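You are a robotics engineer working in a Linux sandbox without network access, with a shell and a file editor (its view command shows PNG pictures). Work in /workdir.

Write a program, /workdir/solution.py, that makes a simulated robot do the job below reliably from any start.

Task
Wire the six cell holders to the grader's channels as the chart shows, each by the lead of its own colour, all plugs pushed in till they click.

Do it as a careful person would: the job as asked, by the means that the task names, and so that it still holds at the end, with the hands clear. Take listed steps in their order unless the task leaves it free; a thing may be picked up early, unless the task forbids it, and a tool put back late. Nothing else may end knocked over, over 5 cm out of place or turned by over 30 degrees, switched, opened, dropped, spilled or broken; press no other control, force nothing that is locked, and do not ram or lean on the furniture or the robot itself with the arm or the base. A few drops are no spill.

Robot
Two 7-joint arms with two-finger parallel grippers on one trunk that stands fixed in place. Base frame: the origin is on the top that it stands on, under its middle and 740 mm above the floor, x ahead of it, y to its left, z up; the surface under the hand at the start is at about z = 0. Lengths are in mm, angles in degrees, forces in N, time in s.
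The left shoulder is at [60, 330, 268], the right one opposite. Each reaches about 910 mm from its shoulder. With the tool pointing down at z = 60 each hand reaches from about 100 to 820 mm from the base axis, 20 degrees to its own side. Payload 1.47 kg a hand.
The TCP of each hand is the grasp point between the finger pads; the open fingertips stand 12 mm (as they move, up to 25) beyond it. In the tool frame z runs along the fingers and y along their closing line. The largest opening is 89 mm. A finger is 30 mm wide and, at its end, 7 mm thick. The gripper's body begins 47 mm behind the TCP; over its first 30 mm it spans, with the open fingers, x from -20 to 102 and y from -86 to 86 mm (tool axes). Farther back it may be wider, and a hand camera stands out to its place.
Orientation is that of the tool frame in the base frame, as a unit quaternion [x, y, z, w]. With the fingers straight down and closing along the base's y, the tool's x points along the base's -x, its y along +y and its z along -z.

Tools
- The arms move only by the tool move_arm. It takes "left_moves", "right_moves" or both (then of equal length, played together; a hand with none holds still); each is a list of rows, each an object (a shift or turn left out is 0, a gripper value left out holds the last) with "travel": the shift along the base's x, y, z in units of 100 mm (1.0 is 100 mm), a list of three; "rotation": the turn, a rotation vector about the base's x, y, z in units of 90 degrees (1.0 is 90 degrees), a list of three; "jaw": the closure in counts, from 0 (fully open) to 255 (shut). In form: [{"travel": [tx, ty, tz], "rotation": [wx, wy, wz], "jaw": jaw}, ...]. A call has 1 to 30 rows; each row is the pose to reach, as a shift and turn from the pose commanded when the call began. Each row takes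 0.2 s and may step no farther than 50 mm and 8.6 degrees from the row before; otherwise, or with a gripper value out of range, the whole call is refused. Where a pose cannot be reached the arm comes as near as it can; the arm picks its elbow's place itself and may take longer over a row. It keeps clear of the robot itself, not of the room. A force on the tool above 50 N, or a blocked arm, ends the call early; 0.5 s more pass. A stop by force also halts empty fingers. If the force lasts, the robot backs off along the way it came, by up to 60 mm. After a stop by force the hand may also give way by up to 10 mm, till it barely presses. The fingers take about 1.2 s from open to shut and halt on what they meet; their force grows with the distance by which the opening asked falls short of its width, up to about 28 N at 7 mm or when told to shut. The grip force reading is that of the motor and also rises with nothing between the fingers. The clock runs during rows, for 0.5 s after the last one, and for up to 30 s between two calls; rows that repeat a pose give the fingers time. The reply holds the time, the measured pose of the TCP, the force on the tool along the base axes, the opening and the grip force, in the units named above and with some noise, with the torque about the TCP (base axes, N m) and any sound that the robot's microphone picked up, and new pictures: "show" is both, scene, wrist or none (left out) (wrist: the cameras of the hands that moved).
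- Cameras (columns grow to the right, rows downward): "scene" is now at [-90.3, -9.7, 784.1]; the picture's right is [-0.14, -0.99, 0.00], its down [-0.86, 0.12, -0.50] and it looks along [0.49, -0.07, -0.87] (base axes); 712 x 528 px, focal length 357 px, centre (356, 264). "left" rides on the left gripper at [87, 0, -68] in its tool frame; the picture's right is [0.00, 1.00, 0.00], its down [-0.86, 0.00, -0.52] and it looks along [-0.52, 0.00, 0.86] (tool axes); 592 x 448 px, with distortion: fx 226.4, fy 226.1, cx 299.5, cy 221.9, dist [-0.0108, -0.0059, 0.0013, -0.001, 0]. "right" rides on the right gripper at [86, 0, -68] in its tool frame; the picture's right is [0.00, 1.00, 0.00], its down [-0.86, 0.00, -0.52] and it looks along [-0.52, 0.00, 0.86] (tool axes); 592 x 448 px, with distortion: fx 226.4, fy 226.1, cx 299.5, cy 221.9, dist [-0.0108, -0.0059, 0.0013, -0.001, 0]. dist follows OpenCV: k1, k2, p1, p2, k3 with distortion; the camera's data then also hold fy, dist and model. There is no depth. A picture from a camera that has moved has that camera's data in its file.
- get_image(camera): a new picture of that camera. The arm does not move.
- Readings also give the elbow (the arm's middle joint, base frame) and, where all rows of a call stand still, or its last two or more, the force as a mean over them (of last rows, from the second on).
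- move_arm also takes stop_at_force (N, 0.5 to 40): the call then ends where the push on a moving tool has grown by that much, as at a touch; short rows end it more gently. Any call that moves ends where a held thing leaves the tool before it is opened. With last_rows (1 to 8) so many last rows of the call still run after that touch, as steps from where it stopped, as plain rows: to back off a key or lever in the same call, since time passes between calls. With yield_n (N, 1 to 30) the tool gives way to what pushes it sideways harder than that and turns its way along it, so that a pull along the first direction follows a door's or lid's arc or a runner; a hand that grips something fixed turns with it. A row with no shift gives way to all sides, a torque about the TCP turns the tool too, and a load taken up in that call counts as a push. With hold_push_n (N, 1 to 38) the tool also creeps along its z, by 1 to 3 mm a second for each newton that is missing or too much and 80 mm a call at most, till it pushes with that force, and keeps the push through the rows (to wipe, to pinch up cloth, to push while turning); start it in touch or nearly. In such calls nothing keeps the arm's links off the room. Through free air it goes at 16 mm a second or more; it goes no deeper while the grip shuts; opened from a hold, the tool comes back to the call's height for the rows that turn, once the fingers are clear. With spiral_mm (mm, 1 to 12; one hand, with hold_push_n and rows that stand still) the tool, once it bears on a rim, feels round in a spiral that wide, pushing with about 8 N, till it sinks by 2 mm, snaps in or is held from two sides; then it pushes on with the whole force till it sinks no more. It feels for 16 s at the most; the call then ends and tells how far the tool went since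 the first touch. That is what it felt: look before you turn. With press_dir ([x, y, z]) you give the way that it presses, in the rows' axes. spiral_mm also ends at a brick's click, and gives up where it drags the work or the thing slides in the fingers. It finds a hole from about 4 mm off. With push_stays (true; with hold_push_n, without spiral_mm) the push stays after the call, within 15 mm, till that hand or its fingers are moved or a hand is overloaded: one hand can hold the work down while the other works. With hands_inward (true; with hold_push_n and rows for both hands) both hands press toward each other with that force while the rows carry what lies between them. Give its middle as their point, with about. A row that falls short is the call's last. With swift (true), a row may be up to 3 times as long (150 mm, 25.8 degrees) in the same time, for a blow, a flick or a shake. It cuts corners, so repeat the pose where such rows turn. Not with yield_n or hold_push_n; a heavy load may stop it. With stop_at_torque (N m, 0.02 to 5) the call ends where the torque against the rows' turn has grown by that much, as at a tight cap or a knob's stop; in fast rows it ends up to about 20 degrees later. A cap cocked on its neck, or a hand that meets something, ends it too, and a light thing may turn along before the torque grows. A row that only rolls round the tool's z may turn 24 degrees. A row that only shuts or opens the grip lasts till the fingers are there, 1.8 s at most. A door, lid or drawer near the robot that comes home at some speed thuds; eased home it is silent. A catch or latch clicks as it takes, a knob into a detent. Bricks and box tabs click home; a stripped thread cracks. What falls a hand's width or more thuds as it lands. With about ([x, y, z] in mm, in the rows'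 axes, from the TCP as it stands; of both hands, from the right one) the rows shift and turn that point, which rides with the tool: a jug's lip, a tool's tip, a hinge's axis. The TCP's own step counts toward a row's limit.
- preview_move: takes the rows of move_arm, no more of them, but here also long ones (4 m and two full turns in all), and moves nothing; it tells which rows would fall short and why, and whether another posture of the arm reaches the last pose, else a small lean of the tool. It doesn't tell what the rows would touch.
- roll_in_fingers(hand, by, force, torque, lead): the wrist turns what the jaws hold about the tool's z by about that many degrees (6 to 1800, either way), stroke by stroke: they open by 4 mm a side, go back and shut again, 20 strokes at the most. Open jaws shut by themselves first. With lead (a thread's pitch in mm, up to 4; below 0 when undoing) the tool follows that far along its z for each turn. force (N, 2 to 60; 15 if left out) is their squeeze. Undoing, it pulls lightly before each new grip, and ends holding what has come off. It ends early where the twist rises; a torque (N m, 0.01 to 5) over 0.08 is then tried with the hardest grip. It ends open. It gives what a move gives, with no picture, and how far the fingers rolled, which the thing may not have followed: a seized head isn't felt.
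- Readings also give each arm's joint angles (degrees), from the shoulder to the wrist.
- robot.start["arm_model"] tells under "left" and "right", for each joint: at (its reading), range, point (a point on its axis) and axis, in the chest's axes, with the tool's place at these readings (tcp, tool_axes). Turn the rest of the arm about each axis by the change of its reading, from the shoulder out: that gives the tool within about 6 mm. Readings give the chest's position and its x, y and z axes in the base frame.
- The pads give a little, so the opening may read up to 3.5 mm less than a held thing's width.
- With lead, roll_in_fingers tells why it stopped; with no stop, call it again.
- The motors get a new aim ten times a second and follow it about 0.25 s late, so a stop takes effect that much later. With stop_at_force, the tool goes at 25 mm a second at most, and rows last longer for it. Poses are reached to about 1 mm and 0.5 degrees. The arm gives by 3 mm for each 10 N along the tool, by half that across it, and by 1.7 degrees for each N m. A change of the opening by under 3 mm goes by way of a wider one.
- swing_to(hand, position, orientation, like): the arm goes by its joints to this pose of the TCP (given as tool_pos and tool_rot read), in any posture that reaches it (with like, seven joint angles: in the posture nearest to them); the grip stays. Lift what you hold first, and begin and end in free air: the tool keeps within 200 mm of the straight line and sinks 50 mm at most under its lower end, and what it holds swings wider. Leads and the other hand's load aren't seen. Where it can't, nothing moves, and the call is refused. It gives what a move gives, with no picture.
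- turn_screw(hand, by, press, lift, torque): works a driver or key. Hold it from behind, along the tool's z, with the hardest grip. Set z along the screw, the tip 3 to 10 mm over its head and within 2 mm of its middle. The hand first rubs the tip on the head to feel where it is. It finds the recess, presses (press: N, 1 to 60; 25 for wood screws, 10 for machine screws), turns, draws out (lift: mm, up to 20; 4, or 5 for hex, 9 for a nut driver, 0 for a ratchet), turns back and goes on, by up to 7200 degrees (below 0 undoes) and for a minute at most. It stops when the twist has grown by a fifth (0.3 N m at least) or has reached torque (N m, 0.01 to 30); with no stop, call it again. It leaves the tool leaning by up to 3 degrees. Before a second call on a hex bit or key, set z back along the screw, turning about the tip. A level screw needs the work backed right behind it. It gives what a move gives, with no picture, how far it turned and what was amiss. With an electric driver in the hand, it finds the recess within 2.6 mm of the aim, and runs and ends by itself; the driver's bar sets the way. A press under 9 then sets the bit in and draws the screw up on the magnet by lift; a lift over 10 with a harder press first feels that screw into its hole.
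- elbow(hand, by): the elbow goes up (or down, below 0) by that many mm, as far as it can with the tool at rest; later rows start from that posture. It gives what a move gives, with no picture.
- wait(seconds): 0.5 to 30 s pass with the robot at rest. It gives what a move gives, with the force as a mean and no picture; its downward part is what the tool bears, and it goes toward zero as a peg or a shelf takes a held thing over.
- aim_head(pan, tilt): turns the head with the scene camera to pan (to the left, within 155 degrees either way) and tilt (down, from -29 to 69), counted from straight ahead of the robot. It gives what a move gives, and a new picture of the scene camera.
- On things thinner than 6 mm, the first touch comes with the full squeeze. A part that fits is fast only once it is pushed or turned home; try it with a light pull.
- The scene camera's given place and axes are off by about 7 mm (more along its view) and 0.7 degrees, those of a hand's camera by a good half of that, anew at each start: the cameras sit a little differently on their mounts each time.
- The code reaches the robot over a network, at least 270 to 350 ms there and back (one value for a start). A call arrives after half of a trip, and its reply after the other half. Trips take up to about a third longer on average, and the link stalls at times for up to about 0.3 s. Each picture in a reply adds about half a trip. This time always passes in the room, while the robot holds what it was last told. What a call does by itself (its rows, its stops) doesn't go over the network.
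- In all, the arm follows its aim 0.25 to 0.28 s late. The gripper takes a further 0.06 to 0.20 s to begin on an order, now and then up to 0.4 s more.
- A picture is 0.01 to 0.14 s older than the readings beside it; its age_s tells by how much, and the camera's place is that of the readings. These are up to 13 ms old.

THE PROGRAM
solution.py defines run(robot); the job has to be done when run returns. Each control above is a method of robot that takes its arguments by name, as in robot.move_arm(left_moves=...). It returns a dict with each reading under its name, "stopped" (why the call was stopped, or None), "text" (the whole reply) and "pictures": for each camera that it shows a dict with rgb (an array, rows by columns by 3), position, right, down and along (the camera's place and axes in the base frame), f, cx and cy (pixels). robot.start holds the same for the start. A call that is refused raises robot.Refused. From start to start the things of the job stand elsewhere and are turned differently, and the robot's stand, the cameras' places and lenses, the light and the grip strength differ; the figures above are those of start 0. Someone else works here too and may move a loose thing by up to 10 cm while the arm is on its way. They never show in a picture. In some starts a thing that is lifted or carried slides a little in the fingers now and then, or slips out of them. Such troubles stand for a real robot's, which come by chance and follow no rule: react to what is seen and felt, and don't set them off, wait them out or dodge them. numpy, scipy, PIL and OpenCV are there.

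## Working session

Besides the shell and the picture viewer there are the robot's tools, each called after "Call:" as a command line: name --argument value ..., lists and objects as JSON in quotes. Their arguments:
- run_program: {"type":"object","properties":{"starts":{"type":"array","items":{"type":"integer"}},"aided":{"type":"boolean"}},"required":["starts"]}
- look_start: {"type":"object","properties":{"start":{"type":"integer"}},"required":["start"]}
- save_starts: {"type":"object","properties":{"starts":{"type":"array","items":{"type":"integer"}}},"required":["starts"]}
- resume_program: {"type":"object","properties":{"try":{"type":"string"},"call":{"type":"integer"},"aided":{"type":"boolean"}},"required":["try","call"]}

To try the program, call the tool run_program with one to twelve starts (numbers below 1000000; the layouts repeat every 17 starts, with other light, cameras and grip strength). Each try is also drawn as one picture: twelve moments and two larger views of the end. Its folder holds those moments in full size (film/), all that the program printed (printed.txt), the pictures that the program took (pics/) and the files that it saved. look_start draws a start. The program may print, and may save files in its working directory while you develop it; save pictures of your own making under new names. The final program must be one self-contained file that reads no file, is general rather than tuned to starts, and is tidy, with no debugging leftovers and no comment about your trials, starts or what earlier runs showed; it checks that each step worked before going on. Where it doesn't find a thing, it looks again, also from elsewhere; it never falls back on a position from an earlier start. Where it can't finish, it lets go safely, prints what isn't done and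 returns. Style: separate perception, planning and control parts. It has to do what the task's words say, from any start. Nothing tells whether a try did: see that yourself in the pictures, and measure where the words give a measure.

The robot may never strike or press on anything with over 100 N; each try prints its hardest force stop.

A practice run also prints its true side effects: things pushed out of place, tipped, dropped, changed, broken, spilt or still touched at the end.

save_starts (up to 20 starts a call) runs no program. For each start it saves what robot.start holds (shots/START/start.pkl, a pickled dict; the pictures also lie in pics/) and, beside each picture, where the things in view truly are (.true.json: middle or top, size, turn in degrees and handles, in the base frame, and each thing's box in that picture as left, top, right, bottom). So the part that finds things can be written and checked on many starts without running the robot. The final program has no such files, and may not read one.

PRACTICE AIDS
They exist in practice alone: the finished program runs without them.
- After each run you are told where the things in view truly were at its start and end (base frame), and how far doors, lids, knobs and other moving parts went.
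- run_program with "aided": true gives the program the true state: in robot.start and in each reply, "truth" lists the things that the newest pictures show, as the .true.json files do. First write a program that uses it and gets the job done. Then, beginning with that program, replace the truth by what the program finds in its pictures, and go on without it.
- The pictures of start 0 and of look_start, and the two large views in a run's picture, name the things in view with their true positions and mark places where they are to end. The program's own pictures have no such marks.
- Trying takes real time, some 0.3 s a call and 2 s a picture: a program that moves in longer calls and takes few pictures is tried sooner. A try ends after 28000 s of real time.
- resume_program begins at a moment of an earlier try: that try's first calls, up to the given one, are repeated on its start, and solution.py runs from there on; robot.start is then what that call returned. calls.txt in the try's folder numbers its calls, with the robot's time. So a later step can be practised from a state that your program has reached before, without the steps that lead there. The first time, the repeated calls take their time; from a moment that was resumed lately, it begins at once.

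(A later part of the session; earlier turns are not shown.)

```bash
cd /workdir && cat src/c_plugs.py
```

```text
# ---- plugs ---------------------------------------------------------------------------

# Edges that cross a held plug's picture: a point of each in the plug's frame, and the way along
# the plug in which the picture gets brighter there.
HELD_EDGES_FROM_BEHIND = ((14.7, 4.2, 6.0, 1), (14.7, 0.7, 6.0, 1), (-12.8, 1.0, 4.4, 1),
                          (-22.5, 0.7, 1.9, -1), (-11.7, 4.8, -6.0, -1))
HELD_EDGES_FROM_AHEAD = ((-13.0, 4.8, 6.0, -1), (-12.8, 0.7, 6.0, 1), (-23.0, 0.7, 2.9, -1),
                         (13.3, 4.5, -6.0, 1))


@dataclass
class Plug:
    """A plug as one view shows it; body and boot tell how clearly those parts show (-1 to 1)."""

    colour: str
    frame: Frame
    body: float
    boot: float
    score: float

    @property
    def clear(self):
        return self.body > 0.35 and self.boot > -0.1 and self.body + self.boot > 0.75


class PlugMatcher:
    """Compares a piece of a picture with how a plug of one colour would look there."""

    def __init__(self, view, colour, middle, reach):
        self.view, self.colour = view, colour
        around = view.project(middle + corners((-36, -36, -8), (36, 36, 8)))
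        scale = view.pixels_per_mm(middle)
        centre = view.project(middle)
        half = np.minimum(np.abs(around - centre).max(0), 45 * scale)
        self.corner = np.floor(centre - half).astype(int)
        self.size = np.ceil(2 * half).astype(int) + 2
        self.margin = int(np.ceil(reach * scale)) + 1
        own, unhidden = self._cut(view.colours[colour]), self._cut(view.open)
        other, dark = self._cut(view.any_colour) - own, self._cut(view.dark)
        self.gains = {"top": (2 * own + other - 1) * unhidden, "sides": own * unhidden,
                      "boot": (2 * dark + other - 1) * unhidden, "tail": own * unhidden}

    def _cut(self, image):
        shift = np.float32(np.c_[np.eye(2), self.margin - self.corner])
        return cv2.warpAffine(image, shift, tuple(map(int, self.size + 2 * self.margin)))

    def _silhouette(self, points):
        pixels = (self.view.project(points) - self.corner + 0.5) * 4 - 0.5
        mask = np.zeros(self.size[::-1] * 4, np.uint8)
        cv2.fillConvexPoly(mask, cv2.convexHull((pixels * 16).round().astype(np.int32)), 255,
                           shift=4)
        return cv2.resize(mask, tuple(map(int, self.size)),
                          interpolation=cv2.INTER_AREA).astype(np.float32) / 255

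    def parts(self, frame):
        """The pixels that each part of a plug at this frame would fill."""
        top, body, boot, tail = (self._silhouette(frame.to_base(part))
                                 for part in (PLUG_TOP, PLUG_BODY, PLUG_BOOT, PLUG_TAIL))
        if frame.to_local(self.view.frame.origin)[0] > -BODY_HALF[0]:
            boot = boot * (1 - body)
        else:
            top, body = top * (1 - boot), body * (1 - boot)
        return {"top": top, "sides": np.maximum(body - top, 0), "boot": boot,
                "tail": tail * (1 - np.maximum(body, boot))}

    def responses(self, frame):
        """For each part, its pixels' summed gain at every shift in the picture, and its area."""
        return {name: (cv2.matchTemplate(self.gains[name], mask, cv2.TM_CCORR), mask.sum() + 0.01)
                for name, mask in self.parts(frame).items()}

    def best_shift(self, frame):
        """The plug at its best shift in the picture, and that shift in pixels."""
        responses = self.responses(frame)
        weights = {"top": 1.0, "sides": 1.0, "boot": 2.0, "tail": 1.0}
        total = sum(weights[name] * gain for name, (gain, _) in responses.items())
        peak = np.unravel_index(total.argmax(), total.shape)
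        body, boot = (responses[name][0][peak] / responses[name][1] for name in ("top", "boot"))
        plug = Plug(self.colour, frame, float(body), float(boot), float(total[peak]))
        return plug, fine_peak(total, peak) - self.margin


def fine_peak(score, peak):
    """A peak's column and row to a fraction of a step."""
    padded = np.pad(score, 1, mode="reflect")
    row, column = peak[0] + 1, peak[1] + 1
    return np.array(peak[::-1]) + [
        (a - c) / min(2 * (a - 2 * b + c), -1e-9)
        for a, b, c in (padded[row, column - 1:column + 2], padded[row - 1:row + 2, column])]


def shifted(view, frame, pixels, ways):
    """The frame moved along the given ways so that its picture moves by so many pixels."""
    slopes = view.project(frame.origin + ways) - view.project(frame.origin)
    return Frame(frame.origin + np.linalg.lstsq(slopes.T, pixels, rcond=None)[0] @ ways, frame.axes)


def fit_plug(view, colour, middle, headings, reach):
    """The plug that best explains the picture, lying level within reach of middle."""
    for _ in range(2):
        matcher = PlugMatcher(view, colour, middle, reach)
        plug, pixels = max((matcher.best_shift(level_frame(middle, heading))
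                            for heading in headings), key=lambda fit: fit[0].score)
        plug.frame = shifted(view, plug.frame, pixels, np.eye(3)[:2])
        middle, headings, reach = plug.frame.origin, plug.frame.heading + np.arange(-12, 13, 3), 3
    return plug


def find_plugs(view, rail):
    """The loose plugs that show clearly in front of the rail."""
    step, far = 1.5, rail.frame.origin[0] + 5
    grid = plane_grid([far, 600, rail.bench_z + 10], [0, -1, 0], [-1, 0, 0], (1250, far - 60), step)
    unhidden = view.sample(view.open, grid) > 0.99
    plugs = []
    for colour in COLOURS:
        filled = ((view.sample(view.colours[colour], grid) > 0.5) & unhidden).astype(np.uint8)
        thickness = cv2.distanceTransform(filled, cv2.DIST_L2, 5) * step
        for _ in range(8):
            cell = np.unravel_index(thickness.argmax(), thickness.shape)
            if thickness[cell] < 4.0:
                break
            if thickness[cell] > 20:
                _, blobs = cv2.connectedComponents(filled)
                thickness[blobs == blobs[cell]] = 0
                continue
            middle = np.r_[grid[cell][:2], rail.bench_z + BODY_HALF[2]]
            plug = fit_plug(view, colour, middle, np.arange(0, 360, 15), 11)
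            thickness[np.linalg.norm(grid - grid[cell], axis=2) < 9] = 0
            if plug.clear:
                local = np.abs(plug.frame.to_local(grid))
                thickness[(local[..., 0] < 22) & (local[..., 1] < 11)] = 0
                plugs.append(plug)
    return best_pairs(plugs)


def best_pairs(plugs):
    """At most the two clearest plugs of each colour, none of them twice."""
    kept = []
    for plug in sorted(plugs, key=lambda plug: -plug.body - plug.boot):
        mates = [other for other in kept if other.colour == plug.colour]
        if len(mates) < 2 and not any(
                np.all(np.abs(mate.frame.to_local(plug.frame.origin)[:2]) < (24, 9))
                for mate in mates):
            kept.append(plug)
    return kept


def find_plug_again(view, plug):
    """The same plug in a nearer view, or None if it is no longer there."""
    seen = fit_plug(view, plug.colour, plug.frame.origin, np.arange(0, 360, 15), 10)
    return seen if seen.clear else None


def find_held_plug(view, expected):
    """By how much the plug between the fingers has risen and tipped nose down there, or None.

    The fingers shade the plug, so it is found by its edges and not by its colour.
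    """
    from_behind = expected.to_local(view.frame.origin)[0] < 0
    edges = np.array(HELD_EDGES_FROM_BEHIND if from_behind else HELD_EDGES_FROM_AHEAD)
    probes = np.array([[[[x + step * bright, y * flank, z] for step in (0.9, -0.9)]
                        for flank in (1, -1)] for x, y, z, bright in edges])
    rises, tips = np.arange(-10, 8.1, 0.25), np.arange(-45, 45.1, 1.0)
    tipped = np.array([probes @ turn("y", tip).T for tip in tips])
    points = expected.to_base(tipped[:, None] + np.outer(rises, UP)[:, None, None, None])
    shades = view.sample(view.rgb.astype(np.float32), points)
    contrast = (shades[..., 0, :] - shades[..., 1, :]).mean(-2).max(-1).clip(0)
    score = np.sqrt(contrast + 6).sum(-1) - 0.2 * np.abs(rises) - 0.06 * np.abs(tips)[:, None]
    tip, rise = np.unravel_index(score.argmax(), score.shape)
    log("edges", contrast[tip, rise].round())
    if np.sort(contrast[tip, rise])[-3] < 15:
        return None
    return rises[rise], tips[tip]


def socket_gap(view, rail, index, colour):
    """How far the plug in a socket stands out from its home, or None if none shows there.

    It is told by the two ends of the black boot, seen from straight above.
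    """
    home = rail.seated_plug(index)
    gaps, sways = np.arange(-3, 10.1, 0.25), np.arange(-4, 4.1, 0.5)
    shifts = np.array([[[-gap, sway, 0] for sway in sways] for gap in gaps])[:, :, None]

    def shade(image, x, z):
        points = np.array([[x, y, z] for y in (-0.8, 0, 0.8)])
        return view.sample(image, home.to_base(shifts + points)).mean(2)

    score = sum(np.sqrt((shade(view.brightness, x + way, z) - shade(view.brightness, x - way, z)).clip(0))
                for x, z, way in ((-BODY_HALF[0], 5.0, 1.3), (BOOT_END, 2.0, -1.3)))
    best = np.unravel_index(score.argmax(), score.shape)
    body = np.mean([shade(view.colours[colour], x, 6.5)[best] for x in range(-10, 11, 2)])
    boot = np.mean([shade(view.dark, x, 4.0)[best] for x in (-21, -19, -17)])
    log("gap", int(index), gaps[best[0]], sways[best[1]], body, boot, score.max())
    return gaps[best[0]] if min(body, boot) > 0.5 else None


# ---- cables --------------------------------------------------------------------------

TRACE_STEP = 4.0


@dataclass
class Spot:
    """A piece of cable; its x points along the cable to the plug, which is so far away."""

    colour: str
    frame: Frame
    along: float
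    clutter: float


def seen_at(view, points, height):
    """Where points appear to be if they are taken to lie at this height."""
    rays = points - view.frame.origin
    return view.frame.origin + rays * (height - view.frame.origin[2]) / rays[..., 2:]


def trace_cable(view, colour, plug_frame, bench_z, length):
    """Points along a plug's cable from its boot on, a step apart, taken to lie on the bench."""
    own = view.colours[colour] * view.open
    gain = own + 0.3 * np.maximum(view.any_colour - own, 1 - view.open) - 0.35
    boot, start = seen_at(view, plug_frame.to_base([[BOOT_END + 4, 0, 0], [BOOT_END, 0, 0]]),
                          bench_z + CABLE_RADIUS)
    paths, headings = start[None, None], np.arctan2(*(start - boot)[1::-1])[None]
    scores = peaks = np.zeros(1)
    bends = np.radians([0, 5, -5, 12, -12, 24, -24])
    best = (0.0, paths[0])
    for _ in range(int(length / TRACE_STEP)):
        parents = np.repeat(np.arange(len(paths)), len(bends))
        headings = np.add.outer(headings, bends).ravel()
        steps = TRACE_STEP * np.c_[np.cos(headings), np.sin(headings), 0 * headings]
        ends = paths[parents, -1] + steps
        scores = (np.add.outer(scores, -1.2 * bends ** 2).ravel()
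                  + view.sample(gain, [ends, ends - steps / 2]).mean(0))
        peaks = np.maximum(peaks[parents], scores)
        order = np.argsort(-scores)
        order = order[scores[order] > peaks[order] - 2.0]
        if not len(order):
            break
        cells = np.c_[ends[:, :2] / 1.5, headings / 0.15].round()[order]
        kept = order[np.sort(np.unique(cells, axis=0, return_index=True)[1])[:250]]
        paths = np.concatenate([paths[parents[kept]], ends[kept, None]], 1)
        headings, scores, peaks = headings[kept], scores[kept], peaks[kept]
        if scores[0] > best[0]:
            best = (scores[0], paths[0])
    return best[1]


def other_colours(view, *colours):
    return np.max([view.colours[name] for name in COLOURS if name not in colours], 0) * view.open


def share_filled(view, image, frame, along, sideways, height=0.0):
    """For each distance along a frame, the share of the points across it that the image fills."""
    points = np.array([[[x, y, height] for y in sideways] for x in along])
    return (view.sample(image, frame.to_base(points)) > 0.5).mean(1)


def cable_spots(view, colour, trace):
    """The pieces of a traced cable, with how much else lies where the fingers would come down."""
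    foreign = other_colours(view, colour)
    for i in range(9, len(trace) - 3, 2):
        way = trace[i - 3] - trace[i + 3]
        frame = level_frame(trace[i], np.degrees(np.arctan2(way[1], way[0])))
        clutter = sum(share_filled(view, image, frame, range(-21, 22), sideways).mean()
                      for image, sideways in ((foreign, range(-20, 21)), (1 - view.open, [-9, 9]),
                                              (view.colours[colour], np.r_[-20:-7, 8:21])))
        yield Spot(colour, frame, i * TRACE_STEP - BOOT_END, clutter)


def find_cable_again(view, spot):
    """The frame of the same piece of cable in a nearer view, or None."""
    piece = np.array(list(product(range(-12, 13, 2), (-1.3, 0, 1.3), [0])))
    own = view.colours[spot.colour] * view.open
    frames = [spot.frame.carrying(level_frame([0, offset, 0], twist))
              for offset, twist in product(np.arange(-16, 16.1, 0.5), range(-30, 31, 6))]
    fills = view.sample(own, [frame.to_base(piece) for frame in frames]).mean(1)
    offsets = np.linalg.norm([frame.origin - spot.frame.origin for frame in frames], axis=1)
    best = (fills - 0.01 * offsets).argmax()
    log("cable again", fills[best], offsets[best], frames[best].heading - spot.frame.heading)
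    return frames[best] if fills[best] > 0.6 else None


def cable_beside(view, plug):
    """Whether a cable lies where the fingers come down beside a plug."""
    own = np.zeros(view.rgb.shape[:2], np.uint8)
    for part in (PLUG_ROOM, corners((-45, -5, -5), (26, 5, 4))):
        pixels = view.project(plug.frame.to_base(part)).round().astype(np.int32)
        cv2.fillConvexPoly(own, cv2.convexHull(pixels), 1)
    image = view.any_colour * view.open * (1 - own)
    return any(share_filled(view, image, plug.frame, range(-25, 12), np.arange(9, 23) * sign, -4.5)
               .sum() > 0.6 for sign in (1, -1))


def cable_on_top(view, plug, trace):
    """Whether another lead lies over the plug or its tail, so that it would be lifted along.

    The pin looks white, so beside it a white cable has to show on both sides.
    """
    foreign = other_colours(view, plug.colour)
    coloured = other_colours(view, plug.colour, "white")
    nose = range(14, 35)
    lengths = [share_filled(view, coloured, plug.frame, range(-24, 14), (-2, 0, 2), 5.5).sum(),
               share_filled(view, foreign, plug.frame, range(-24, 6), (-2, 0, 2), 5.5).sum(),
               share_filled(view, coloured, plug.frame, nose, (-1, 0, 1), 2.0).sum(),
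               min(share_filled(view, foreign, plug.frame, nose, [y], 2.0).sum() for y in (-6, 6))]
    tail = np.concatenate([np.linspace(*ends, 4, endpoint=False)
                           for ends in zip(trace[:12], np.r_[trace[1:13], trace[-1:]])])
    lengths.append((view.sample(foreign, tail) > 0.5).sum())
    log("on top", plug.colour, np.array(lengths))
    return max(lengths) > 1.5


def crowding(view, colour, origins, heading, tail):
    """How much of the room that a plug, its tail and the fingers need other leads take up."""
    zone = plane_grid([40, 28, -4], [0, -1, 0], [-1, 0, 0], (56, 40 + tail), 3.0).reshape(-1, 3)
    taken = view.any_colour - 0.7 * view.colours[colour]
    taken = cv2.blur(taken * view.open - 0.1 * view.open, (3, 3))
    return np.array([0.1 + view.sample(taken, level_frame(origin, heading).to_base(zone)).mean()
                     for origin in origins])
```

```bash
cd /workdir && cat src/d_planning.py src/e_control.py
```

```text
# ======================================================================================
# Planning
# ======================================================================================

SIDES = {"left": 1, "right": -1}
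CAMERA_IN_TOOL = np.array([87.0, 0.0, -68.0])
WRIST_IN_TOOL = np.array([0.0, 0.0, -240.0])
REACH = (190.0, 700.0)  # of the wrist from the shoulder
WRIST_TURN = (16.0, 318.0)  # of the hand from the line of its arm, outward
CRUISE_HEIGHT = 130.0
CARRY_HEIGHT = 100.0
HOVER = 50.0
ROLLS = (0, 7, -7, 12, -12, 16, -16, 19, -19, 22, -22, 25, -25, 28, -28, 32, -32)
WIDE_OPENING, NARROW_OPENING = 28.0, 20.0
GRIP_BEHIND_MIDDLE = 6.5
STAGING_DISTANCE = 100.0
DEEPEST_HOLD = 27.0  # of the plug's axis beyond the TCP


def tool_pose(position, yaw=0.0, pitch=0.0, roll=0.0):
    """With all angles 0 the fingers point down and the camera looks ahead."""
    lean = Rotation.from_euler("ZYX", [yaw, -pitch, roll], degrees=True).as_matrix()
    return Frame(np.asarray(position, float), lean @ FINGERS_DOWN)


def viewpoint(camera, yaw=0.0, pitch=0.0):
    """The tool pose that puts the hand's camera at a place."""
    axes = tool_pose(camera, yaw, pitch).axes
    return Frame(np.asarray(camera, float) - axes @ CAMERA_IN_TOOL, axes)


def moved(pose, shift):
    return Frame(pose.origin + shift, pose.axes)


def at_height(pose, height):
    return Frame(np.r_[pose.origin[:2], height], pose.axes)


def parking_pose(side):
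    return tool_pose([290, 470 * SIDES[side], 320], 60 * SIDES[side])


def calibration_poses(rail, side):
    """Views of the sockets from several sides; the first allows for a roughly known rail."""
    sign = SIDES[side]
    views = (((-190, 0, 165), 0, 10), ((-135, 40, 110), 0, 0), ((-180, 65, 85), 5, 28),
             ((-110, -75, 150), 55, 0), ((-120, 40, 165), 25, -14), ((-130, 170, 110), 30, 5))
    return [viewpoint(rail.frame.to_base(np.multiply(camera, [1, sign, 1])),
                      rail.frame.heading + sign * yaw, pitch) for camera, yaw, pitch in views]


def overview_pose(rail, side, y):
    y = SIDES[side] * np.clip(SIDES[side] * y, -150, 240)
    return viewpoint([rail.frame.origin[0] - 205, y, 330], pitch=-7)


def inspection_pose(rail, indices):
    """The camera straight above the boots of these sockets' plugs."""
    camera = rail.frame.to_base([-30, SOCKET_Y[indices].mean(), 145])
    return viewpoint(camera, rail.frame.heading + 180, -12)


def pose_for(plug_frame, hold):
    """The tool pose that brings a plug, held so in the tool frame, to a frame."""
    axes = plug_frame.axes @ hold.axes.T
    return Frame(plug_frame.origin - axes @ hold.origin, axes)


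def square_axes(backward):
    """The axes of a plug that lies square in the fingers, in the tool frame."""
    return FINGERS_DOWN @ turn("z", 180 * backward)


def squared(hold):
    return Frame(hold.origin, square_axes(hold.axes[0, 0] > 0))


@cache
def hand_points(opening):
    return np.concatenate([edge_points(part, 7) for part in hand_parts(opening) + [CAMERA_HOUSING]])


@dataclass(frozen=True)
class Arm:
    """Where an arm can hold its hand."""

    side: str
    shoulder: Frame

    def azimuth(self, pose):
        x, y, _ = pose.origin - self.shoulder.origin
        return np.degrees(np.arctan2(y, x))

    def angles(self, pose):
        """Yaw, pitch and roll; the yaw is counted the way that this arm's wrist can turn."""
        yaw, tilt, roll = Rotation.from_matrix(pose.axes @ FINGERS_DOWN).as_euler("ZYX", degrees=True)
        middle = self.azimuth(pose) + 150.0 * SIDES[self.side]
        return np.array([middle + wrapped(yaw - middle), -tilt, roll])

    def stretch(self, pose):
        return np.linalg.norm(pose.to_base(WRIST_IN_TOOL) - self.shoulder.origin)

    def reaches(self, pose, spare=0.0):
        wrist_turn = SIDES[self.side] * (self.angles(pose)[0] - self.azimuth(pose))
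        return (REACH[0] + spare < self.stretch(pose) < REACH[1] - spare
                and WRIST_TURN[0] < wrist_turn < WRIST_TURN[1])


@dataclass
class Grasp:
    arm: Arm
    pose: Frame
    hold: Frame
    opening: float
    cost: float


@dataclass
class Pick:
    """Take a plug to a socket; unless direct, only to where it can be gripped for that."""

    target: Plug
    grasp: Grasp
    socket: int
    direct: bool
    cost: float


@dataclass
class Draw:
    """Take a lead by its cable, draw its end out from where it lies and lay it in the open."""

    target: Spot
    grasp: Grasp
    cost: float


@dataclass
class Obstacles:
    seated: list
    loose: list


class Planner:
    """Chooses grasps and places that the arms can reach without touching anything else."""

    def __init__(self, rail, arms):
        self.rail, self.arms = rail, arms

    def distance(self, point):
        """How far a point lies in front of the sockets."""
        return -self.rail.frame.to_local(point)[0]

    def clearance(self, pose, opening, plugs):
        """The least distance from the hand to the fixed things and to plugs at these frames."""
        points = pose.to_base(hand_points(round(opening)))
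        boxes = [(self.rail.frame, *box) for box in RAIL_BOXES]
        boxes += [(arm.shoulder, *ARM_FOOT) for arm in self.arms]
        boxes += [(frame, (BOOT_END, -6.5, -6.5), (PIN_TIP - 4, 6.5, 6.5)) for frame in plugs
                  if np.linalg.norm(frame.origin - pose.origin) < 110]
        return min(np.linalg.norm(np.maximum(np.maximum(low - local, local - high), 0), axis=1).min()
                   for frame, low, high in boxes for local in [frame.to_local(points)])

    def has_room(self, grasp, obstacles):
        return grasp.arm.reaches(grasp.pose) and all(
            self.clearance(moved(grasp.pose, rise * UP), grasp.opening,
                           obstacles.seated + obstacles.loose) > 1.5 for rise in (0, 15, 30))

    # ---- plugs ----

    def grasp_at(self, arm, frame, backward, roll, opening, tip_gap):
        """The fingers astride the plug's body, their tips so far above the bench."""
        rolled = frame.axes @ turn("x", roll)
        raised = BODY_HALF[2] * (np.cos(np.radians(roll)) + abs(np.sin(np.radians(roll))) - 1)
        frame = Frame(frame.origin + 0.8 * raised * UP, rolled)
        pose = Frame(frame.to_base([-GRIP_BEHIND_MIDDLE, 0, 0]), rolled @ square_axes(backward).T)
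        lowest = pose.to_base(hand_points(round(opening)))[:, 2].min()
        pose = moved(pose, rolled[:, 2] * (self.rail.bench_z + tip_gap - lowest) / rolled[2, 2])
        return Grasp(arm, pose, pose.holding(frame), opening, 0.6 * abs(roll) + 5 * backward)

    def plug_grasp(self, arm, frame, backward, obstacles, beside):
        """The most upright grasp that has room, or None. The tips keep above a cable beside."""
        ways = [(0, WIDE_OPENING)] * (not beside) + [(roll, NARROW_OPENING) for roll in ROLLS]
        for roll, opening in ways:
            tip_gap = 0.0 if abs(roll) > 10 else 4.4 if beside else 1.8
            grasp = self.grasp_at(arm, frame, backward, roll, opening, tip_gap)
            if not (roll or arm.reaches(grasp.pose)):
                return None
            if self.has_room(grasp, obstacles):
                return grasp
        return None

    def picks(self, plug, sockets, obstacles, beside=False, arms=None):
        """The ways to bring a plug to one of its sockets. Plugs near the rail come cheapest."""
        for arm, backward in product(arms or self.arms, (False, True)):
            grasp = self.plug_grasp(arm, plug.frame, backward, obstacles, beside)
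            for socket in sockets if grasp else ():
                pose = pose_for(self.rail.seated_plug(socket), grasp.hold)
                swing = abs(arm.angles(pose)[0] - arm.angles(grasp.pose)[0])
                stretch = max(arm.stretch(pose), arm.stretch(grasp.pose))
                direct = arm.reaches(pose)
                cost = (self.distance(plug.frame.origin) + grasp.cost + 15 * beside
                        + 0.3 * max(stretch - 600, 0) + 100 * (not direct)
                        + 40 * self.buried(plug, socket, obstacles.loose)
                        + 30 * self.crosses(plug, socket, sockets))
                if swing < 200:
                    yield Pick(plug, grasp, socket, direct, cost)

    def buried(self, plug, socket, others):
        """On how many of the other plugs this one's cable is likely to come down."""
        socket = self.rail.socket(socket)
        course = [socket.origin, socket.to_base([-100, 0, 0]), plug.frame.to_base([-170, 0, 0])]
        points = np.concatenate([np.linspace(*ends, 40) for ends in zip(course, course[1:])])
        return sum(ramp(np.linalg.norm((points - other.origin)[:, :2], axis=1).min(), 35, 10)
                   for other in others)

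    def crosses(self, plug, socket, sockets):
        """Whether the lead's other end would have to pass under this one."""
        toward_pin = self.rail.frame.axes[:, 1] @ plug.frame.axes[:, 0]
        return any((SOCKET_Y[socket] - SOCKET_Y[other]) * toward_pin > 0 for other in sockets)

    def staging_frame(self, socket):
        return moved(self.rail.socket(socket), -STAGING_DISTANCE * self.rail.frame.axes[:, 0])

    def insertion_pose(self, socket, hold, obstacles):
        """The tool's pose with the plug home, or None if the plug sits too badly for that.

        A slightly tipped plug straightens itself in the socket; only the rest is made up for.
        """
        level = squared(hold).axes
        tip = Rotation.from_matrix(level.T @ hold.axes).as_rotvec(degrees=True)[1]
        axes = level @ turn("y", tip - np.clip(tip, -6, 4))
        straightened = Frame(hold.to_base([PIN_TIP, 0, 0]) - PIN_TIP * axes[:, 0], axes)
        pose = pose_for(self.rail.seated_plug(socket), straightened)
        fits = abs(tip) < 25 and hold.origin[2] < DEEPEST_HOLD
        return pose if fits and self.clearance(pose, 13, obstacles.seated) > 0.5 else None

    def pressing_grasp(self, socket):
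        """A grasp of the plug that sits in a socket."""
        grasps = []
        for arm, backward in product(self.arms, (False, True)):
            axes = square_axes(backward)
            hold = Frame(axes @ [GRIP_BEHIND_MIDDLE + 1, 0, -20], axes)
            pose = pose_for(self.rail.seated_plug(socket), hold)
            cost = arm.stretch(pose) + 10 * backward + 1000 * (not arm.reaches(pose))
            grasps.append(Grasp(arm, pose, hold, WIDE_OPENING, cost))
        return min(grasps, key=lambda grasp: grasp.cost)

    # ---- cables ----

    def cable_grasp(self, arm, frame, along, backward):
        """The fingers astride a cable; the hold tells where its plug lies once it is laid out."""
        pose = Frame(np.r_[frame.origin[:2], self.rail.bench_z + fingertip_depth(14)],
                     frame.axes @ square_axes(backward).T)
        plug = Frame(frame.to_base([0.9 * along, 0, BODY_HALF[2] - CABLE_RADIUS]), frame.axes)
        return Grasp(arm, pose, pose.holding(plug), WIDE_OPENING,
                     5 * backward + 0.1 * abs(arm.stretch(pose) - 400))

    def draw(self, spots, along, obstacles):
        """The best way to take a cable at one of the spots, about so far from its plug."""
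        draws = [Draw(spot, grasp, grasp.cost + 900 * spot.clutter + 0.4 * abs(spot.along - along))
                 for spot, arm, backward in product(spots, self.arms, (False, True))
                 for grasp in [self.cable_grasp(arm, spot.frame, spot.along, backward)]]
        return next((draw for draw in sorted(draws, key=lambda draw: draw.cost)
                     if self.has_room(draw.grasp, obstacles)), None)

    def resting_pose(self, arm, hold, heading, near, sockets, obstacles, crowding):
        """The tool pose that lays a held plug on a free place of the bench, near a point, from
        where it can go straight to one of its sockets; None if there is none."""
        origins = self.rail.frame.to_base([
            (-distance, y, BODY_HALF[2] - SOCKET_HEIGHT)
            for distance, y in product(range(80, 301, 12), range(-420, 421, 12))])
        costs = np.linalg.norm((origins - near)[:, :2], axis=1) + 5000 * crowding(origins)
        costs += 3 * np.maximum(self.pull_on(origins, sockets) - 0.7 * CABLE_LENGTH, 0)
        for origin in origins[np.argsort(costs)[:400]]:
            frame = level_frame(origin, heading)
            pose = pose_for(frame, hold)
            if (arm.reaches(pose, spare=30)
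                    and self.clearance(pose, WIDE_OPENING, obstacles.seated + obstacles.loose) > 8
                    and any(pick.direct and pick.grasp.opening == WIDE_OPENING for pick in
                            self.picks(Plug("", frame, 1, 1, 1), sockets[0], obstacles))):
                return pose
        return None

    def pull_on(self, points, sockets):
        """The distances from points to the socket in which the lead already sits, else zeros."""
        return sum(np.linalg.norm(points - self.rail.socket(index).origin, axis=1)
                   for index in sockets[1])


# ======================================================================================
# Control
# ======================================================================================

SAFE_PULL = 3.5  # well under what draws a plug from its socket


class Rig:
    """The robot, its newest readings and the sounds that have not been dealt with yet."""

    def __init__(self, robot):
        self.robot = robot
        self.readings = dict(robot.start)
        self.sounds = []

    def call(self, control, **arguments):
        reply = getattr(self.robot, control)(**arguments)
        self.readings.update(reply)
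        if reply.get("heard"):
            self.sounds.append(str(reply["heard"]))
        return reply

    def heard(self, sound):
        """Whether this sound has come since it was last asked for."""
        others = [text.replace(sound, "") for text in self.sounds]
        came, self.sounds = others != self.sounds, [text for text in others if text]
        return came

    def arm(self, side):
        start = self.robot.start
        chest = Frame(np.array(start["chest position"]), np.array(start["chest axes"]).T)
        return Arm(side, chest.carrying(level_frame(start["arm_model"][side]["point"][0], 0)))


class Hand:
    """One arm with its gripper and camera. Moves are reckoned from the measured pose."""

    def __init__(self, rig, side):
        self.rig, self.side = rig, side
        self.arm = rig.arm(side)
        self.mount = np.zeros(6)

    def reading(self, name):
        return self.rig.readings[f"{self.side}_{name}"]

    @property
    def pose(self):
        return Frame(np.array(self.reading("tool_pos"), float),
                     Rotation.from_quat(self.reading("tool_rot")).as_matrix())

    @property
    def opening(self):
        return float(self.reading("width"))

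    def solids(self):
        return [self.pose.to_base(part) for part in hand_parts(self.opening)]

    def send(self, rows, **options):
        return self.rig.call("move_arm", **{f"{self.side}_moves": rows}, **options)

    def row(self, start, pose, opening):
        twist = Rotation.from_matrix(pose.axes @ start.axes.T).as_rotvec(degrees=True)
        row = {"travel": ((pose.origin - start.origin) / 100).tolist(),
               "rotation": (twist / 90).tolist()}
        if opening is not None:
            row["jaw"] = jaw_counts(opening)
        return row

    def steps(self, poses, stride):
        """Poses along straight lines through the given ones, each within a row of the last."""
        states = [np.r_[pose.origin, self.arm.angles(pose)] for pose in (self.pose, *poses)]
        for start, end in zip(states, states[1:]):
            change = end - start
            count = int(max(np.linalg.norm(change[:3]) / stride, np.abs(change[3:]).sum() / 7.0)) + 1
            for state in np.linspace(start, end, count + 1)[1:]:
                yield tool_pose(state[:3], *state[3:])

    def miss(self, pose):
        """The distance to a pose, counting a degree as three millimetres."""
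        twist = Rotation.from_matrix(pose.axes @ self.pose.axes.T).magnitude()
        return max(np.linalg.norm(pose.origin - self.pose.origin), 3 * np.degrees(twist))

    def move(self, *poses, opening=None, stride=45.0, show="none", **options):
        """Go through the poses, till something stops the arm; returns the last reply."""
        steps = list(self.steps(poses, stride)) + [poses[-1]] * (show != "none")
        for batch in np.array_split(np.arange(len(steps)), len(steps) // 24 + 1):
            start = self.pose
            reply = self.send([self.row(start, steps[i], opening) for i in batch],
                              show=show if batch[-1] == len(steps) - 1 else "none", **options)
            if reply["stopped"] or self.miss(steps[batch[-1]]) > 4.5:
                break
        return reply

    def settle(self, pose, tolerance):
        """Correct what the last move left over; tells whether the pose was reached."""
        for _ in range(2):
            if np.linalg.norm(pose.origin - self.pose.origin) < tolerance:
                break
            self.move(pose, stride=15.0)
        return self.miss(pose) < 3.5

    def way_to(self, pose, height):
        """The corners of a way to a pose that keeps at least at this height on its way across."""
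        rise = [at_height(self.pose, height)] if self.pose.origin[2] < height - 5 else []
        over = [at_height(pose, height)] if pose.origin[2] < height - 5 else []
        return [*rise, *over, pose]

    def travel(self, pose, height=CRUISE_HEIGHT, **options):
        """Go to a pose with empty fingers, which change their opening only once they are up."""
        for attempt in range(3):
            if attempt == 2:
                self.free_wrist()
            if self.pose.origin[2] < height - 20:
                self.move(at_height(self.pose, height), stride=30)
            if self.pose.origin[2] > height - 20:
                reply = self.move(*self.way_to(pose, height), **options)
                if self.miss(pose) < 8:
                    return reply
        raise Setback(f"the {self.side} arm cannot get there")

    def free_wrist(self):
        """Turn the wrist off the end of its range and swing the elbow out."""
        yaw, pitch, roll = self.arm.angles(self.pose)
        inward = -SIDES[self.side] * np.sign(self.reading("joint angles")[6])
        self.move(tool_pose(self.pose.origin, yaw + 6 * inward, pitch, roll))
        self.rig.call("elbow", hand=self.side, by=-30)

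    def carry(self, pose):
        """Move slowly and stop where a cable pulls; tells whether the pose was reached."""
        for _ in range(4):
            reply = self.move(pose, stride=25, stop_at_force=SAFE_PULL)
            if (reply["stopped"] or np.linalg.norm(self.reading("force")) > 2.5) and self.pull() > 2:
                return False
            if self.miss(pose) < 5:
                return True
        return False

    def pull(self):
        self.send([{}] * 4)
        log("pull", self.reading("mean force"))
        return np.linalg.norm(self.reading("mean force"))

    def picture_from(self, pose, **options):
        return self.travel(pose, show="wrist", **options)["pictures"].get(self.side) or self.picture()

    def picture(self):
        return self.send([{}], show="wrist")["pictures"][self.side]

    def set_fingers(self, opening):
        self.send([{"jaw": jaw_counts(opening)}])

    def push(self, way, force, spiral):
        """Press along a way with a force, feeling for a hole in a spiral that wide."""
        self.send([{}] * 15, hold_push_n=force, press_dir=way.tolist(), spiral_mm=spiral)


def jaw_counts(opening):
    return int(round(255 * (1 - opening / FULL_OPENING)))


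class Setback(Exception):
    """A step did not work; the job goes on from a new look at the bench."""


class GiveUp(Exception):
    """The job cannot go on."""
```

```bash
cd /workdir && cat src/f_job.py; cat tmp/lib.py
```

```text
# ======================================================================================
# The job
# ======================================================================================

PLUG_WIDTHS = (11.0, 15.8)
CABLE_WIDTHS = (1.0, 6.0)
PUSH_FORCE = 20.0
WIDEST_GAP = 1.5
HEAD_AIMS = ((-5, 55), (-18, 48), (8, 48), (-5, 66))
MOST_ROUNDS = 60


class Job:
    def __init__(self, robot):
        self.rig = Rig(robot)
        self.hands = {side: Hand(self.rig, side) for side in SIDES}
        self.hand = None
        self.rail = self.planner = self.overview = None
        self.wanted = {}  # the lead's colour for each socket
        self.seated = set()
        self.doubted = set()  # seated, but perhaps pulled off their catch since
        self.plugs = []
        self.failed = []
        self.draws = dict.fromkeys(COLOURS, 0)  # since a plug of that lead last went in
        self.hold = None  # the frame of the held plug in the tool frame

    # ---- getting to know the bench ----

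    def survey(self):
        for hand in self.hands.values():
            hand.travel(parking_pose(hand.side), opening=FULL_OPENING)
        rail, chart = self.read_bench()
        self.wanted = {**rail.holder_colours, **dict(zip(CHANNELS, chart))}
        self.rail = self.locate_sockets(rail)
        self.planner = Planner(self.rail, [hand.arm for hand in self.hands.values()])

    def read_bench(self):
        for pan, tilt in HEAD_AIMS:
            view = View(self.rig.call("aim_head", pan=pan, tilt=tilt)["pictures"]["scene"])
            rail = find_rail(view)
            chart = rail and read_chart(view, rail)
            log("scene", rail and (rail.frame.origin, rail.frame.heading, list(rail.holder_colours.values())), chart)
            if chart:
                return rail, chart
        raise GiveUp("the holders or the chart could not be made out")

    def locate_sockets(self, rail):
        shots = []
        for side in SIDES:
            hand = self.use(side)
            for number in range(len(calibration_poses(rail, side))):
                picture = hand.picture_from(calibration_poses(rail, side)[number], height=0)
                shots.append((side, picture, hand.solids()))
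                if len(shots) == 1:
                    rail = snap_rail(View(picture), rail) or rail
        rail, mounts, agreeing = calibrate(shots, rail)
        log("calibrated", rail.frame.origin, rail.frame.heading, mounts, agreeing, np.abs(rail.offsets).max())
        if min(agreeing.values()) < 10:
            raise GiveUp("the sockets could not be made out")
        for side, mount in mounts.items():
            self.hands[side].mount = mount
        return rail

    def use(self, side):
        """The hand of this side, once the other one is out of its way."""
        if self.hand and self.hand.side != side:
            self.hand.travel(parking_pose(self.hand.side), height=160)
        self.hand = self.hands[side]
        return self.hand

    def bench_view(self, picture):
        """A view with the robot, the rail and the seated plugs masked."""
        solids = self.hand.solids() + self.rail.solids()
        solids += [arm.shoulder.to_base(corners(*ARM_FOOT)) for arm in self.planner.arms]
        solids += [self.rail.seated_plug(index).to_base(PLUG_ROOM) for index in self.seated]
        return View(picture, self.hand.mount, solids)

    def sockets(self, colour):
        """The open and the filled sockets of a lead."""
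        own = [index for index, wanted in self.wanted.items() if wanted == colour]
        return ([index for index in own if index not in self.seated],
                [index for index in own if index in self.seated])

    def obstacles(self, but=None):
        return Obstacles([self.rail.seated_plug(index) for index in self.seated],
                         [plug.frame for plug in self.plugs if plug is not but])

    # ---- choosing what to do next ----

    def wire(self):
        for _ in range(MOST_ROUNDS):
            task = None
            try:
                if self.rig.heard("pop"):
                    self.doubted |= self.seated
                    self.inspect()
                if self.seated == set(self.wanted) and self.all_fast():
                    return
                task = self.next_task()
                log("task", type(task).__name__, task.target.colour, task.target.frame.origin, task.target.frame.heading, task.grasp.arm.side, task.grasp.arm.angles(task.grasp.pose), getattr(task, "socket", None) if isinstance(task, Pick) else task.target.along, getattr(task, "direct", None), "cost", task.cost)
                self.use(task.grasp.arm.side)
                if isinstance(task, Pick):
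                    self.plug_in(task)
                else:
                    self.draw_out(task)
            except Setback as reason:
                log("SETBACK", reason)
                self.failed += [task.target] if task else []
                self.let_go()
        raise GiveUp("too many attempts were needed")

    def next_task(self):
        middle = np.mean([plug.frame.origin[1] for plug in self.plugs] or [self.rail.frame.origin[1]])
        for side, y in ((self.hand.side, middle), ("left", 240), ("right", -240), ("right", 50)):
            picture = self.use(side).picture_from(overview_pose(self.rail, side, y), opening=FULL_OPENING)
            self.overview = self.bench_view(picture)
            self.plugs = find_plugs(self.overview, self.rail)
            log("plugs", [(p.colour, *p.frame.origin[:2].round().tolist(), round(p.frame.heading)) for p in self.plugs])
            tasks = [task for colour in COLOURS for task in self.tasks_for(colour)]
            if tasks:
                return min(tasks, key=lambda task: task.cost)
        self.inspect()
        raise Setback("no lead that can be taken is to be seen")

    def tasks_for(self, colour):
        """What can be done for a lead. One that has been begun is preferred."""
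        view, bench_z = self.overview, self.rail.bench_z
        open_sockets, filled = self.sockets(colour)
        plugs = [plug for plug in self.plugs if plug.colour == colour]
        begun = 150 * bool(filled or self.draws[colour])
        traces = []
        for plug in plugs if open_sockets else ():
            trace = trace_cable(view, colour, plug.frame, bench_z, 260)
            traces.append(trace)
            penalty = 190 * cable_on_top(view, plug, trace) + 250 * self.failures(plug) - begun
            for pick in self.planner.picks(plug, open_sockets, self.obstacles(but=plug),
                                           cable_beside(view, plug)):
                yield replace(pick, cost=pick.cost + penalty)
        if open_sockets and filled and not plugs:
            whole = trace_cable(view, colour, self.rail.seated_plug(filled[0]), bench_z, 520)
            traces.append(whole[:30:-1])
        for trace in traces:
            spots = [replace(spot, clutter=spot.clutter + 0.15 * self.failures(spot))
                     for spot in cable_spots(view, colour, trace)]
            draw = self.planner.draw(spots, 90 + 35 * (self.draws[colour] % 4), self.obstacles())
            if draw:
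                cost = self.planner.distance(trace[0]) + 130 + 0.5 * draw.cost + 70 * self.draws[colour]
                yield replace(draw, cost=cost - begun)

    def failures(self, target):
        """How often taking this plug or piece of cable at this place has failed."""
        return sum(type(other) is type(target) and other.colour == target.colour
                   and np.linalg.norm(other.frame.origin - target.frame.origin) < 25
                   for other in self.failed)

    # ---- plugging in ----

    def plug_in(self, task):
        planned = task.target
        task = self.aim(task)
        self.grip_plug(task.grasp)
        start = self.hand.pose
        try:
            for spiral in (4, 7) if task.direct else ():
                self.bring(task.socket)
                if self.insert(task.socket, spiral):
                    self.seated.add(task.socket)
                    self.draws[planned.colour] = 0
                    return
        except Snag:
            self.lay_down(start)
            raise
        except Setback:
            if self.hold is None:
                raise
        self.lay_aside(planned, task.socket)

    def aim(self, task):
        """Take a last look at the plug; returns the task as that look has it."""
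        hand, planned = self.hand, task.target
        for _ in range(3):
            hover = moved(task.grasp.pose, HOVER * UP)
            view = self.bench_view(hand.picture_from(hover, opening=task.grasp.opening))
            plug = find_plug_again(view, task.target)
            if plug is None:
                raise Setback("the plug is no longer there")
            trace = trace_cable(view, plug.colour, plug.frame, self.rail.bench_z, 60)
            covered, beside = cable_on_top(view, plug, trace), cable_beside(view, plug)
            log("close look", plug.frame.origin, plug.frame.heading, plug.body, plug.boot, "beside", beside, "covered", covered)
            if (covered or plug.body < 0.7) and not self.failures(planned) and self.draws[plug.colour] < 2:
                raise Setback("a cable lies on the plug")
            picks = self.planner.picks(plug, [task.socket], self.obstacles(but=planned), beside, [hand.arm])
            task = min(picks, default=None, key=lambda pick: pick.cost + hand.miss(pick.grasp.pose) / 9)
            if task is None:
                raise Setback("the plug has no room")
            if hand.miss(moved(task.grasp.pose, HOVER * UP)) < 60:
                return task
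        raise Setback("the plug looks different from each side")

    def come_down(self, grasp):
        """Lower the open fingers to a grasp; returns by how much they stay above it."""
        hand, above = self.hand, moved(grasp.pose, 16 * UP)
        hand.move(moved(grasp.pose, HOVER * UP), above, opening=grasp.opening, stride=20)
        if not hand.settle(above, 1.0):
            raise Setback("the grasp is out of reach")
        hand.move(grasp.pose, stride=5, stop_at_force=5)
        return hand.pose.origin[2] - grasp.pose.origin[2]

    def grip_plug(self, grasp):
        hand = self.hand
        if self.come_down(grasp) > 3:
            raise Setback("something is under the fingers")
        hold = hand.pose.holding(grasp.pose.carrying(grasp.hold))
        hand.set_fingers(0)
        log("gripped", hand.opening, hand.pose.origin - grasp.pose.origin, hold.origin)
        if not PLUG_WIDTHS[0] < hand.opening < PLUG_WIDTHS[1]:
            raise Setback("the fingers did not close on the plug alone")
        self.hold = Frame(hold.origin * [1, 0, 1], grasp.hold.axes)

    def carry(self, pose):
        for corner in self.hand.way_to(pose, CARRY_HEIGHT):
            arrived = self.hand.carry(corner)
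            if self.hand.opening < PLUG_WIDTHS[0]:
                self.hold = None
                raise Setback("the plug slipped out")
            if not arrived:
                raise Snag("the lead is caught")

    def bring(self, socket):
        """Carry the plug before its socket and see how it sits in the fingers by then."""
        hand, level = self.hand, squared(self.hold)
        self.carry(at_height(pose_for(self.planner.staging_frame(socket), level), CARRY_HEIGHT))
        seen = find_held_plug(View(hand.picture(), hand.mount), hand.pose.carrying(level))
        log("held", hand.opening, seen, level.origin)
        if seen is None:
            raise Setback("the plug cannot be made out between the fingers")
        rise, tip = seen
        self.hold = level.carrying(Frame(rise * UP, turn("y", tip)))

    def insert(self, socket, spiral):
        """Push the plug home and let go of it; tells whether it clicked."""
        hand, inward = self.hand, self.rail.frame.axes[:, 0]
        home = self.planner.insertion_pose(socket, self.hold, self.obstacles())
        if home is None:
            log("sits badly")
            raise Setback("the plug sits badly in the fingers")
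        before = moved(home, -15 * inward)
        self.carry(before)
        hand.settle(before, 0.7)
        self.rig.heard("snap")
        hand.push(inward, PUSH_FORCE, spiral)
        log("pushed", hand.pose.origin - home.origin, self.rig.sounds, hand.opening)
        if self.rig.heard("snap") and (home.origin - hand.pose.origin) @ inward < 8:
            hand.set_fingers(WIDE_OPENING)
            self.hold = None
            return True
        hand.move(moved(hand.pose, -20 * inward), stride=5)
        return False

    # ---- laying things down ----

    def resting_pose(self, colour, hold, heading, near, obstacles, tail):
        return self.planner.resting_pose(
            self.hand.arm, hold, heading, near, self.sockets(colour), obstacles,
            lambda origins: crowding(self.overview, colour, origins, heading, tail))

    def lay_aside(self, plug, socket):
        """Lay the held plug in the open, pointing at the rail, so that it can be gripped anew."""
        pose = self.resting_pose(plug.colour, squared(self.hold), self.rail.frame.heading,
                                 self.planner.staging_frame(socket).origin, self.obstacles(but=plug), 70)
        if pose is None:
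            raise Setback("there is no place for the plug")
        log("lay aside", pose.origin)
        self.carry(moved(pose, 14 * UP))
        self.let_go()

    def lay_down(self, pose):
        """Take what is held back to where it was gripped."""
        above = moved(pose, 14 * UP)
        height = min(self.hand.pose.origin[2], CARRY_HEIGHT)
        self.hand.move(*self.hand.way_to(above, height), stride=25, stop_at_force=2 * SAFE_PULL)
        self.let_go()

    def let_go(self):
        """Lower what the fingers hold to the bench, and open them."""
        hand = self.hand
        if self.hold is not None:
            depth = max(self.hold.origin[2] + BODY_HALF[2] - 1, fingertip_depth(14))
            hand.move(at_height(hand.pose, self.rail.bench_z + depth), stride=8, stop_at_force=4)
            self.hold = None
        if hand.opening < NARROW_OPENING - 2:
            hand.set_fingers(NARROW_OPENING + 3)

    def draw_out(self, task):
        hand, spot, grasp = self.hand, task.target, task.grasp
        self.draws[spot.colour] += 1
        picture = hand.picture_from(moved(grasp.pose, HOVER * UP), opening=grasp.opening)
        frame = find_cable_again(self.bench_view(picture), spot)
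        if frame is None:
            raise Setback("the cable is no longer there")
        grasp = self.planner.cable_grasp(hand.arm, frame, spot.along, grasp.hold.axes[0, 0] > 0)
        others = Obstacles(self.obstacles().seated,
                           [plug.frame for plug in self.plugs if plug.colour != spot.colour])
        goal = self.resting_pose(spot.colour, grasp.hold, frame.heading, frame.origin, others,
                                 spot.along + 20)
        if goal is None or not self.planner.has_room(grasp, self.obstacles()):
            raise Setback("there is no room to draw the lead out")
        if self.come_down(replace(grasp, pose=moved(grasp.pose, -0.5 * UP))) > 4:
            raise Setback("something is under the fingers")
        hand.set_fingers(0)
        log("cable gripped", hand.opening, hand.pose.origin - grasp.pose.origin, hand.reading("force"), "goal", goal.origin, goal.to_base(grasp.hold.origin))
        if not CABLE_WIDTHS[0] < hand.opening < CABLE_WIDTHS[1]:
            raise Setback("the fingers did not close on the cable alone")
        self.hold = grasp.hold
        height = min(spot.along + 75, 240)
        ahead = 0.7 * spot.along * frame.axes[:, 0]
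        for corner in (at_height(hand.pose, height), at_height(moved(goal, ahead), height), moved(goal, 14 * UP)):
            if not hand.carry(corner):
                raise Setback("the lead is caught")
            log("drawing", hand.pose.origin, hand.opening, hand.picture() and "")
        self.let_go()

    # ---- checking ----

    def inspect(self):
        """Look at all sockets from above, and press each plug that does not look home."""
        unsure = {}
        for side, group in zip(("left", "left", "right"), np.reshape(range(len(SOCKET_Y)), (3, -1))):
            hand = self.use(side)
            picture = hand.picture_from(inspection_pose(self.rail, group), opening=FULL_OPENING)
            for index in map(int, group):
                gap = socket_gap(View(picture, hand.mount), self.rail, index, self.wanted[index])
                if (gap is None or gap > WIDEST_GAP) if index in self.seated else gap is not None:
                    unsure[index] = gap or 0.0
        for index, gap in unsure.items():
            self.press(index, gap)

    def press(self, socket, gap=0.0):
        """Feel whether a socket has its plug, and push that home."""
        inward = self.rail.frame.axes[:, 0]
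        grasp = self.planner.pressing_grasp(socket)
        hand, pose = self.use(grasp.arm.side), moved(grasp.pose, -gap * inward)
        hand.travel(moved(pose, HOVER * UP), opening=grasp.opening)
        self.come_down(replace(grasp, pose=pose))
        hand.set_fingers(0)
        gripped = hand.opening > PLUG_WIDTHS[0]
        if gripped:
            hand.push(inward, PUSH_FORCE, 1)
        log("pressed", socket, gap, hand.opening, hand.pose.origin - grasp.pose.origin, self.rig.sounds)
        hand.set_fingers(WIDE_OPENING)
        self.doubted.discard(socket)
        (self.seated.add if gripped else self.seated.discard)(socket)

    def all_fast(self):
        for socket in sorted(self.doubted & self.seated):
            self.press(socket)
        self.inspect()
        return self.seated == set(self.wanted) and "pop" not in "".join(self.rig.sounds)

    def finish(self):
        if self.hand:
            self.let_go()
            self.hand.travel(parking_pose(self.hand.side), height=160)


class Snag(Setback):
    pass


def run(robot):
    job = Job(robot)
    try:
        job.survey()
        job.wire()
    except (GiveUp, Setback, robot.Refused) as reason:
        print("Not finished:", reason)
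    job.finish()
    log("END", sorted(job.seated), "failed", len(job.failed))
import json,glob,pickle,time,sys,os
exec(''.join(open(f).read() for f in sorted(glob.glob('/workdir/src/[a-z]_*.py'))))
np.set_printoptions(precision=1,suppress=True,linewidth=200)
def loadpic(f):
    d=json.load(open(f+'.json')); d['rgb']=cv2.imread(f+'.png')[...,::-1].copy(); return d
def draw(view,plugs,scale=2,flip=True):
    im=cv2.resize(view.rgb,None,fx=scale,fy=scale,interpolation=cv2.INTER_CUBIC)
    op=cv2.resize(view.open,None,fx=scale,fy=scale,interpolation=cv2.INTER_NEAREST)
    im=(im*(0.6+0.4*op[...,None])).astype(np.uint8)
    for p in plugs:
        for part in (PLUG_BODY,PLUG_BOOT):
            px=(view.project(p.frame.to_base(part))+.5)*scale-.5
            cv2.polylines(im,[cv2.convexHull((px*16).astype(np.int32))],True,(0,255,255),1,cv2.LINE_AA,4)
    if flip: im=im[::-1,::-1].copy()
    for p in plugs:
        px=(view.project(p.frame.origin)+.5)*scale
        if flip: px=np.array(im.shape[1::-1])-px
        cv2.putText(im,'%.2f %.2f'%(p.body,p.boot),(int(px[0])+15,int(px[1])-12),0,0.45,(0,0,0),1,cv2.LINE_AA)
    return im
def tile(ims,cols,f):
    ims=list(ims)
    while len(ims)%cols: ims.append(np.zeros_like(ims[0]))
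    cv2.imwrite(f,np.vstack([np.hstack(ims[i:i+cols]) for i in range(0,len(ims),cols)])[...,::-1])
class RunLog:
    def __init__(s,d):
        s.d=d if d.startswith('runs') else glob.glob('/workdir/runs/%s*'%d)[0]
        s.start,s.calls=pickle.load(open(s.d+'/log.pkl','rb'))
        s.text=open(s.d+'/printed.txt').read()
        s.files=sorted(glob.glob(s.d+'/pics/*.png'))
        s.pics={}
        for f in s.files:
            j=json.load(open(f[:-4]+'.json'))
            s.pics[(os.path.basename(f)[:-4].split('_')[1],tuple(np.round(j['position'],1)),round(j.get('age_s',0),3))]=f[:-4]
    def reply(s,n): return s.calls[n-1][2]
    def pic(s,n):
        r=s.reply(n); side,p=next(iter(r['pictures'].items()))
        return side,loadpic(s.pics[(side,tuple(np.round(np.array(p['position']).tolist(),1)),round(p.get('age_s',0),3))])
    def pose(s,n,side):
        r=s.reply(n); return Frame(np.array(r[side+'_tool_pos'],float),Rotation.from_quat(r[side+'_tool_rot']).as_matrix())
    def lines(s,pat):
        import re
        return [(int(m.group(1)),m.group(2)) for m in re.finditer(r'^\[(\d+)\] (.*)$',s.text,re.M) if re.match(pat,m.group(2))]
    def calib(s):
        f=s.d+'/calib.pkl'
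        if not os.path.exists(f):
            n=s.lines('calibrated')[0][0]; shots=[]
            for i in range(1,n+1):
                if s.reply(i)['pictures']:
                    side,p=s.pic(i)
                    if side=='scene': rail=find_rail(View(p)); continue
                    shots.append((side,p,[s.pose(i,side).to_base(q) for q in hand_parts(s.reply(i)[side+'_width'])]))
            rail=snap_rail(View(shots[0][1]),rail); rail,m,a=calibrate(shots,rail)
            pickle.dump((rail.frame.origin,rail.frame.heading,rail.holder_colours,rail.offsets,m),open(f,'wb'))
        o,h,c,off,s.mounts=pickle.load(open(f,'rb')); s.rail=Rail(level_frame(o,h),c,off)
    def view(s,n,solids=True):
        side,p=s.pic(n); pose=s.pose(n,side)
        return side,View(p,s.mounts[side],(s.rail.solids()+[pose.to_base(q) for q in hand_parts(s.reply(n)[side+'_width'])]) if solids else ())
def log(*a):
    if os.environ.get('V'): print(*a)
```

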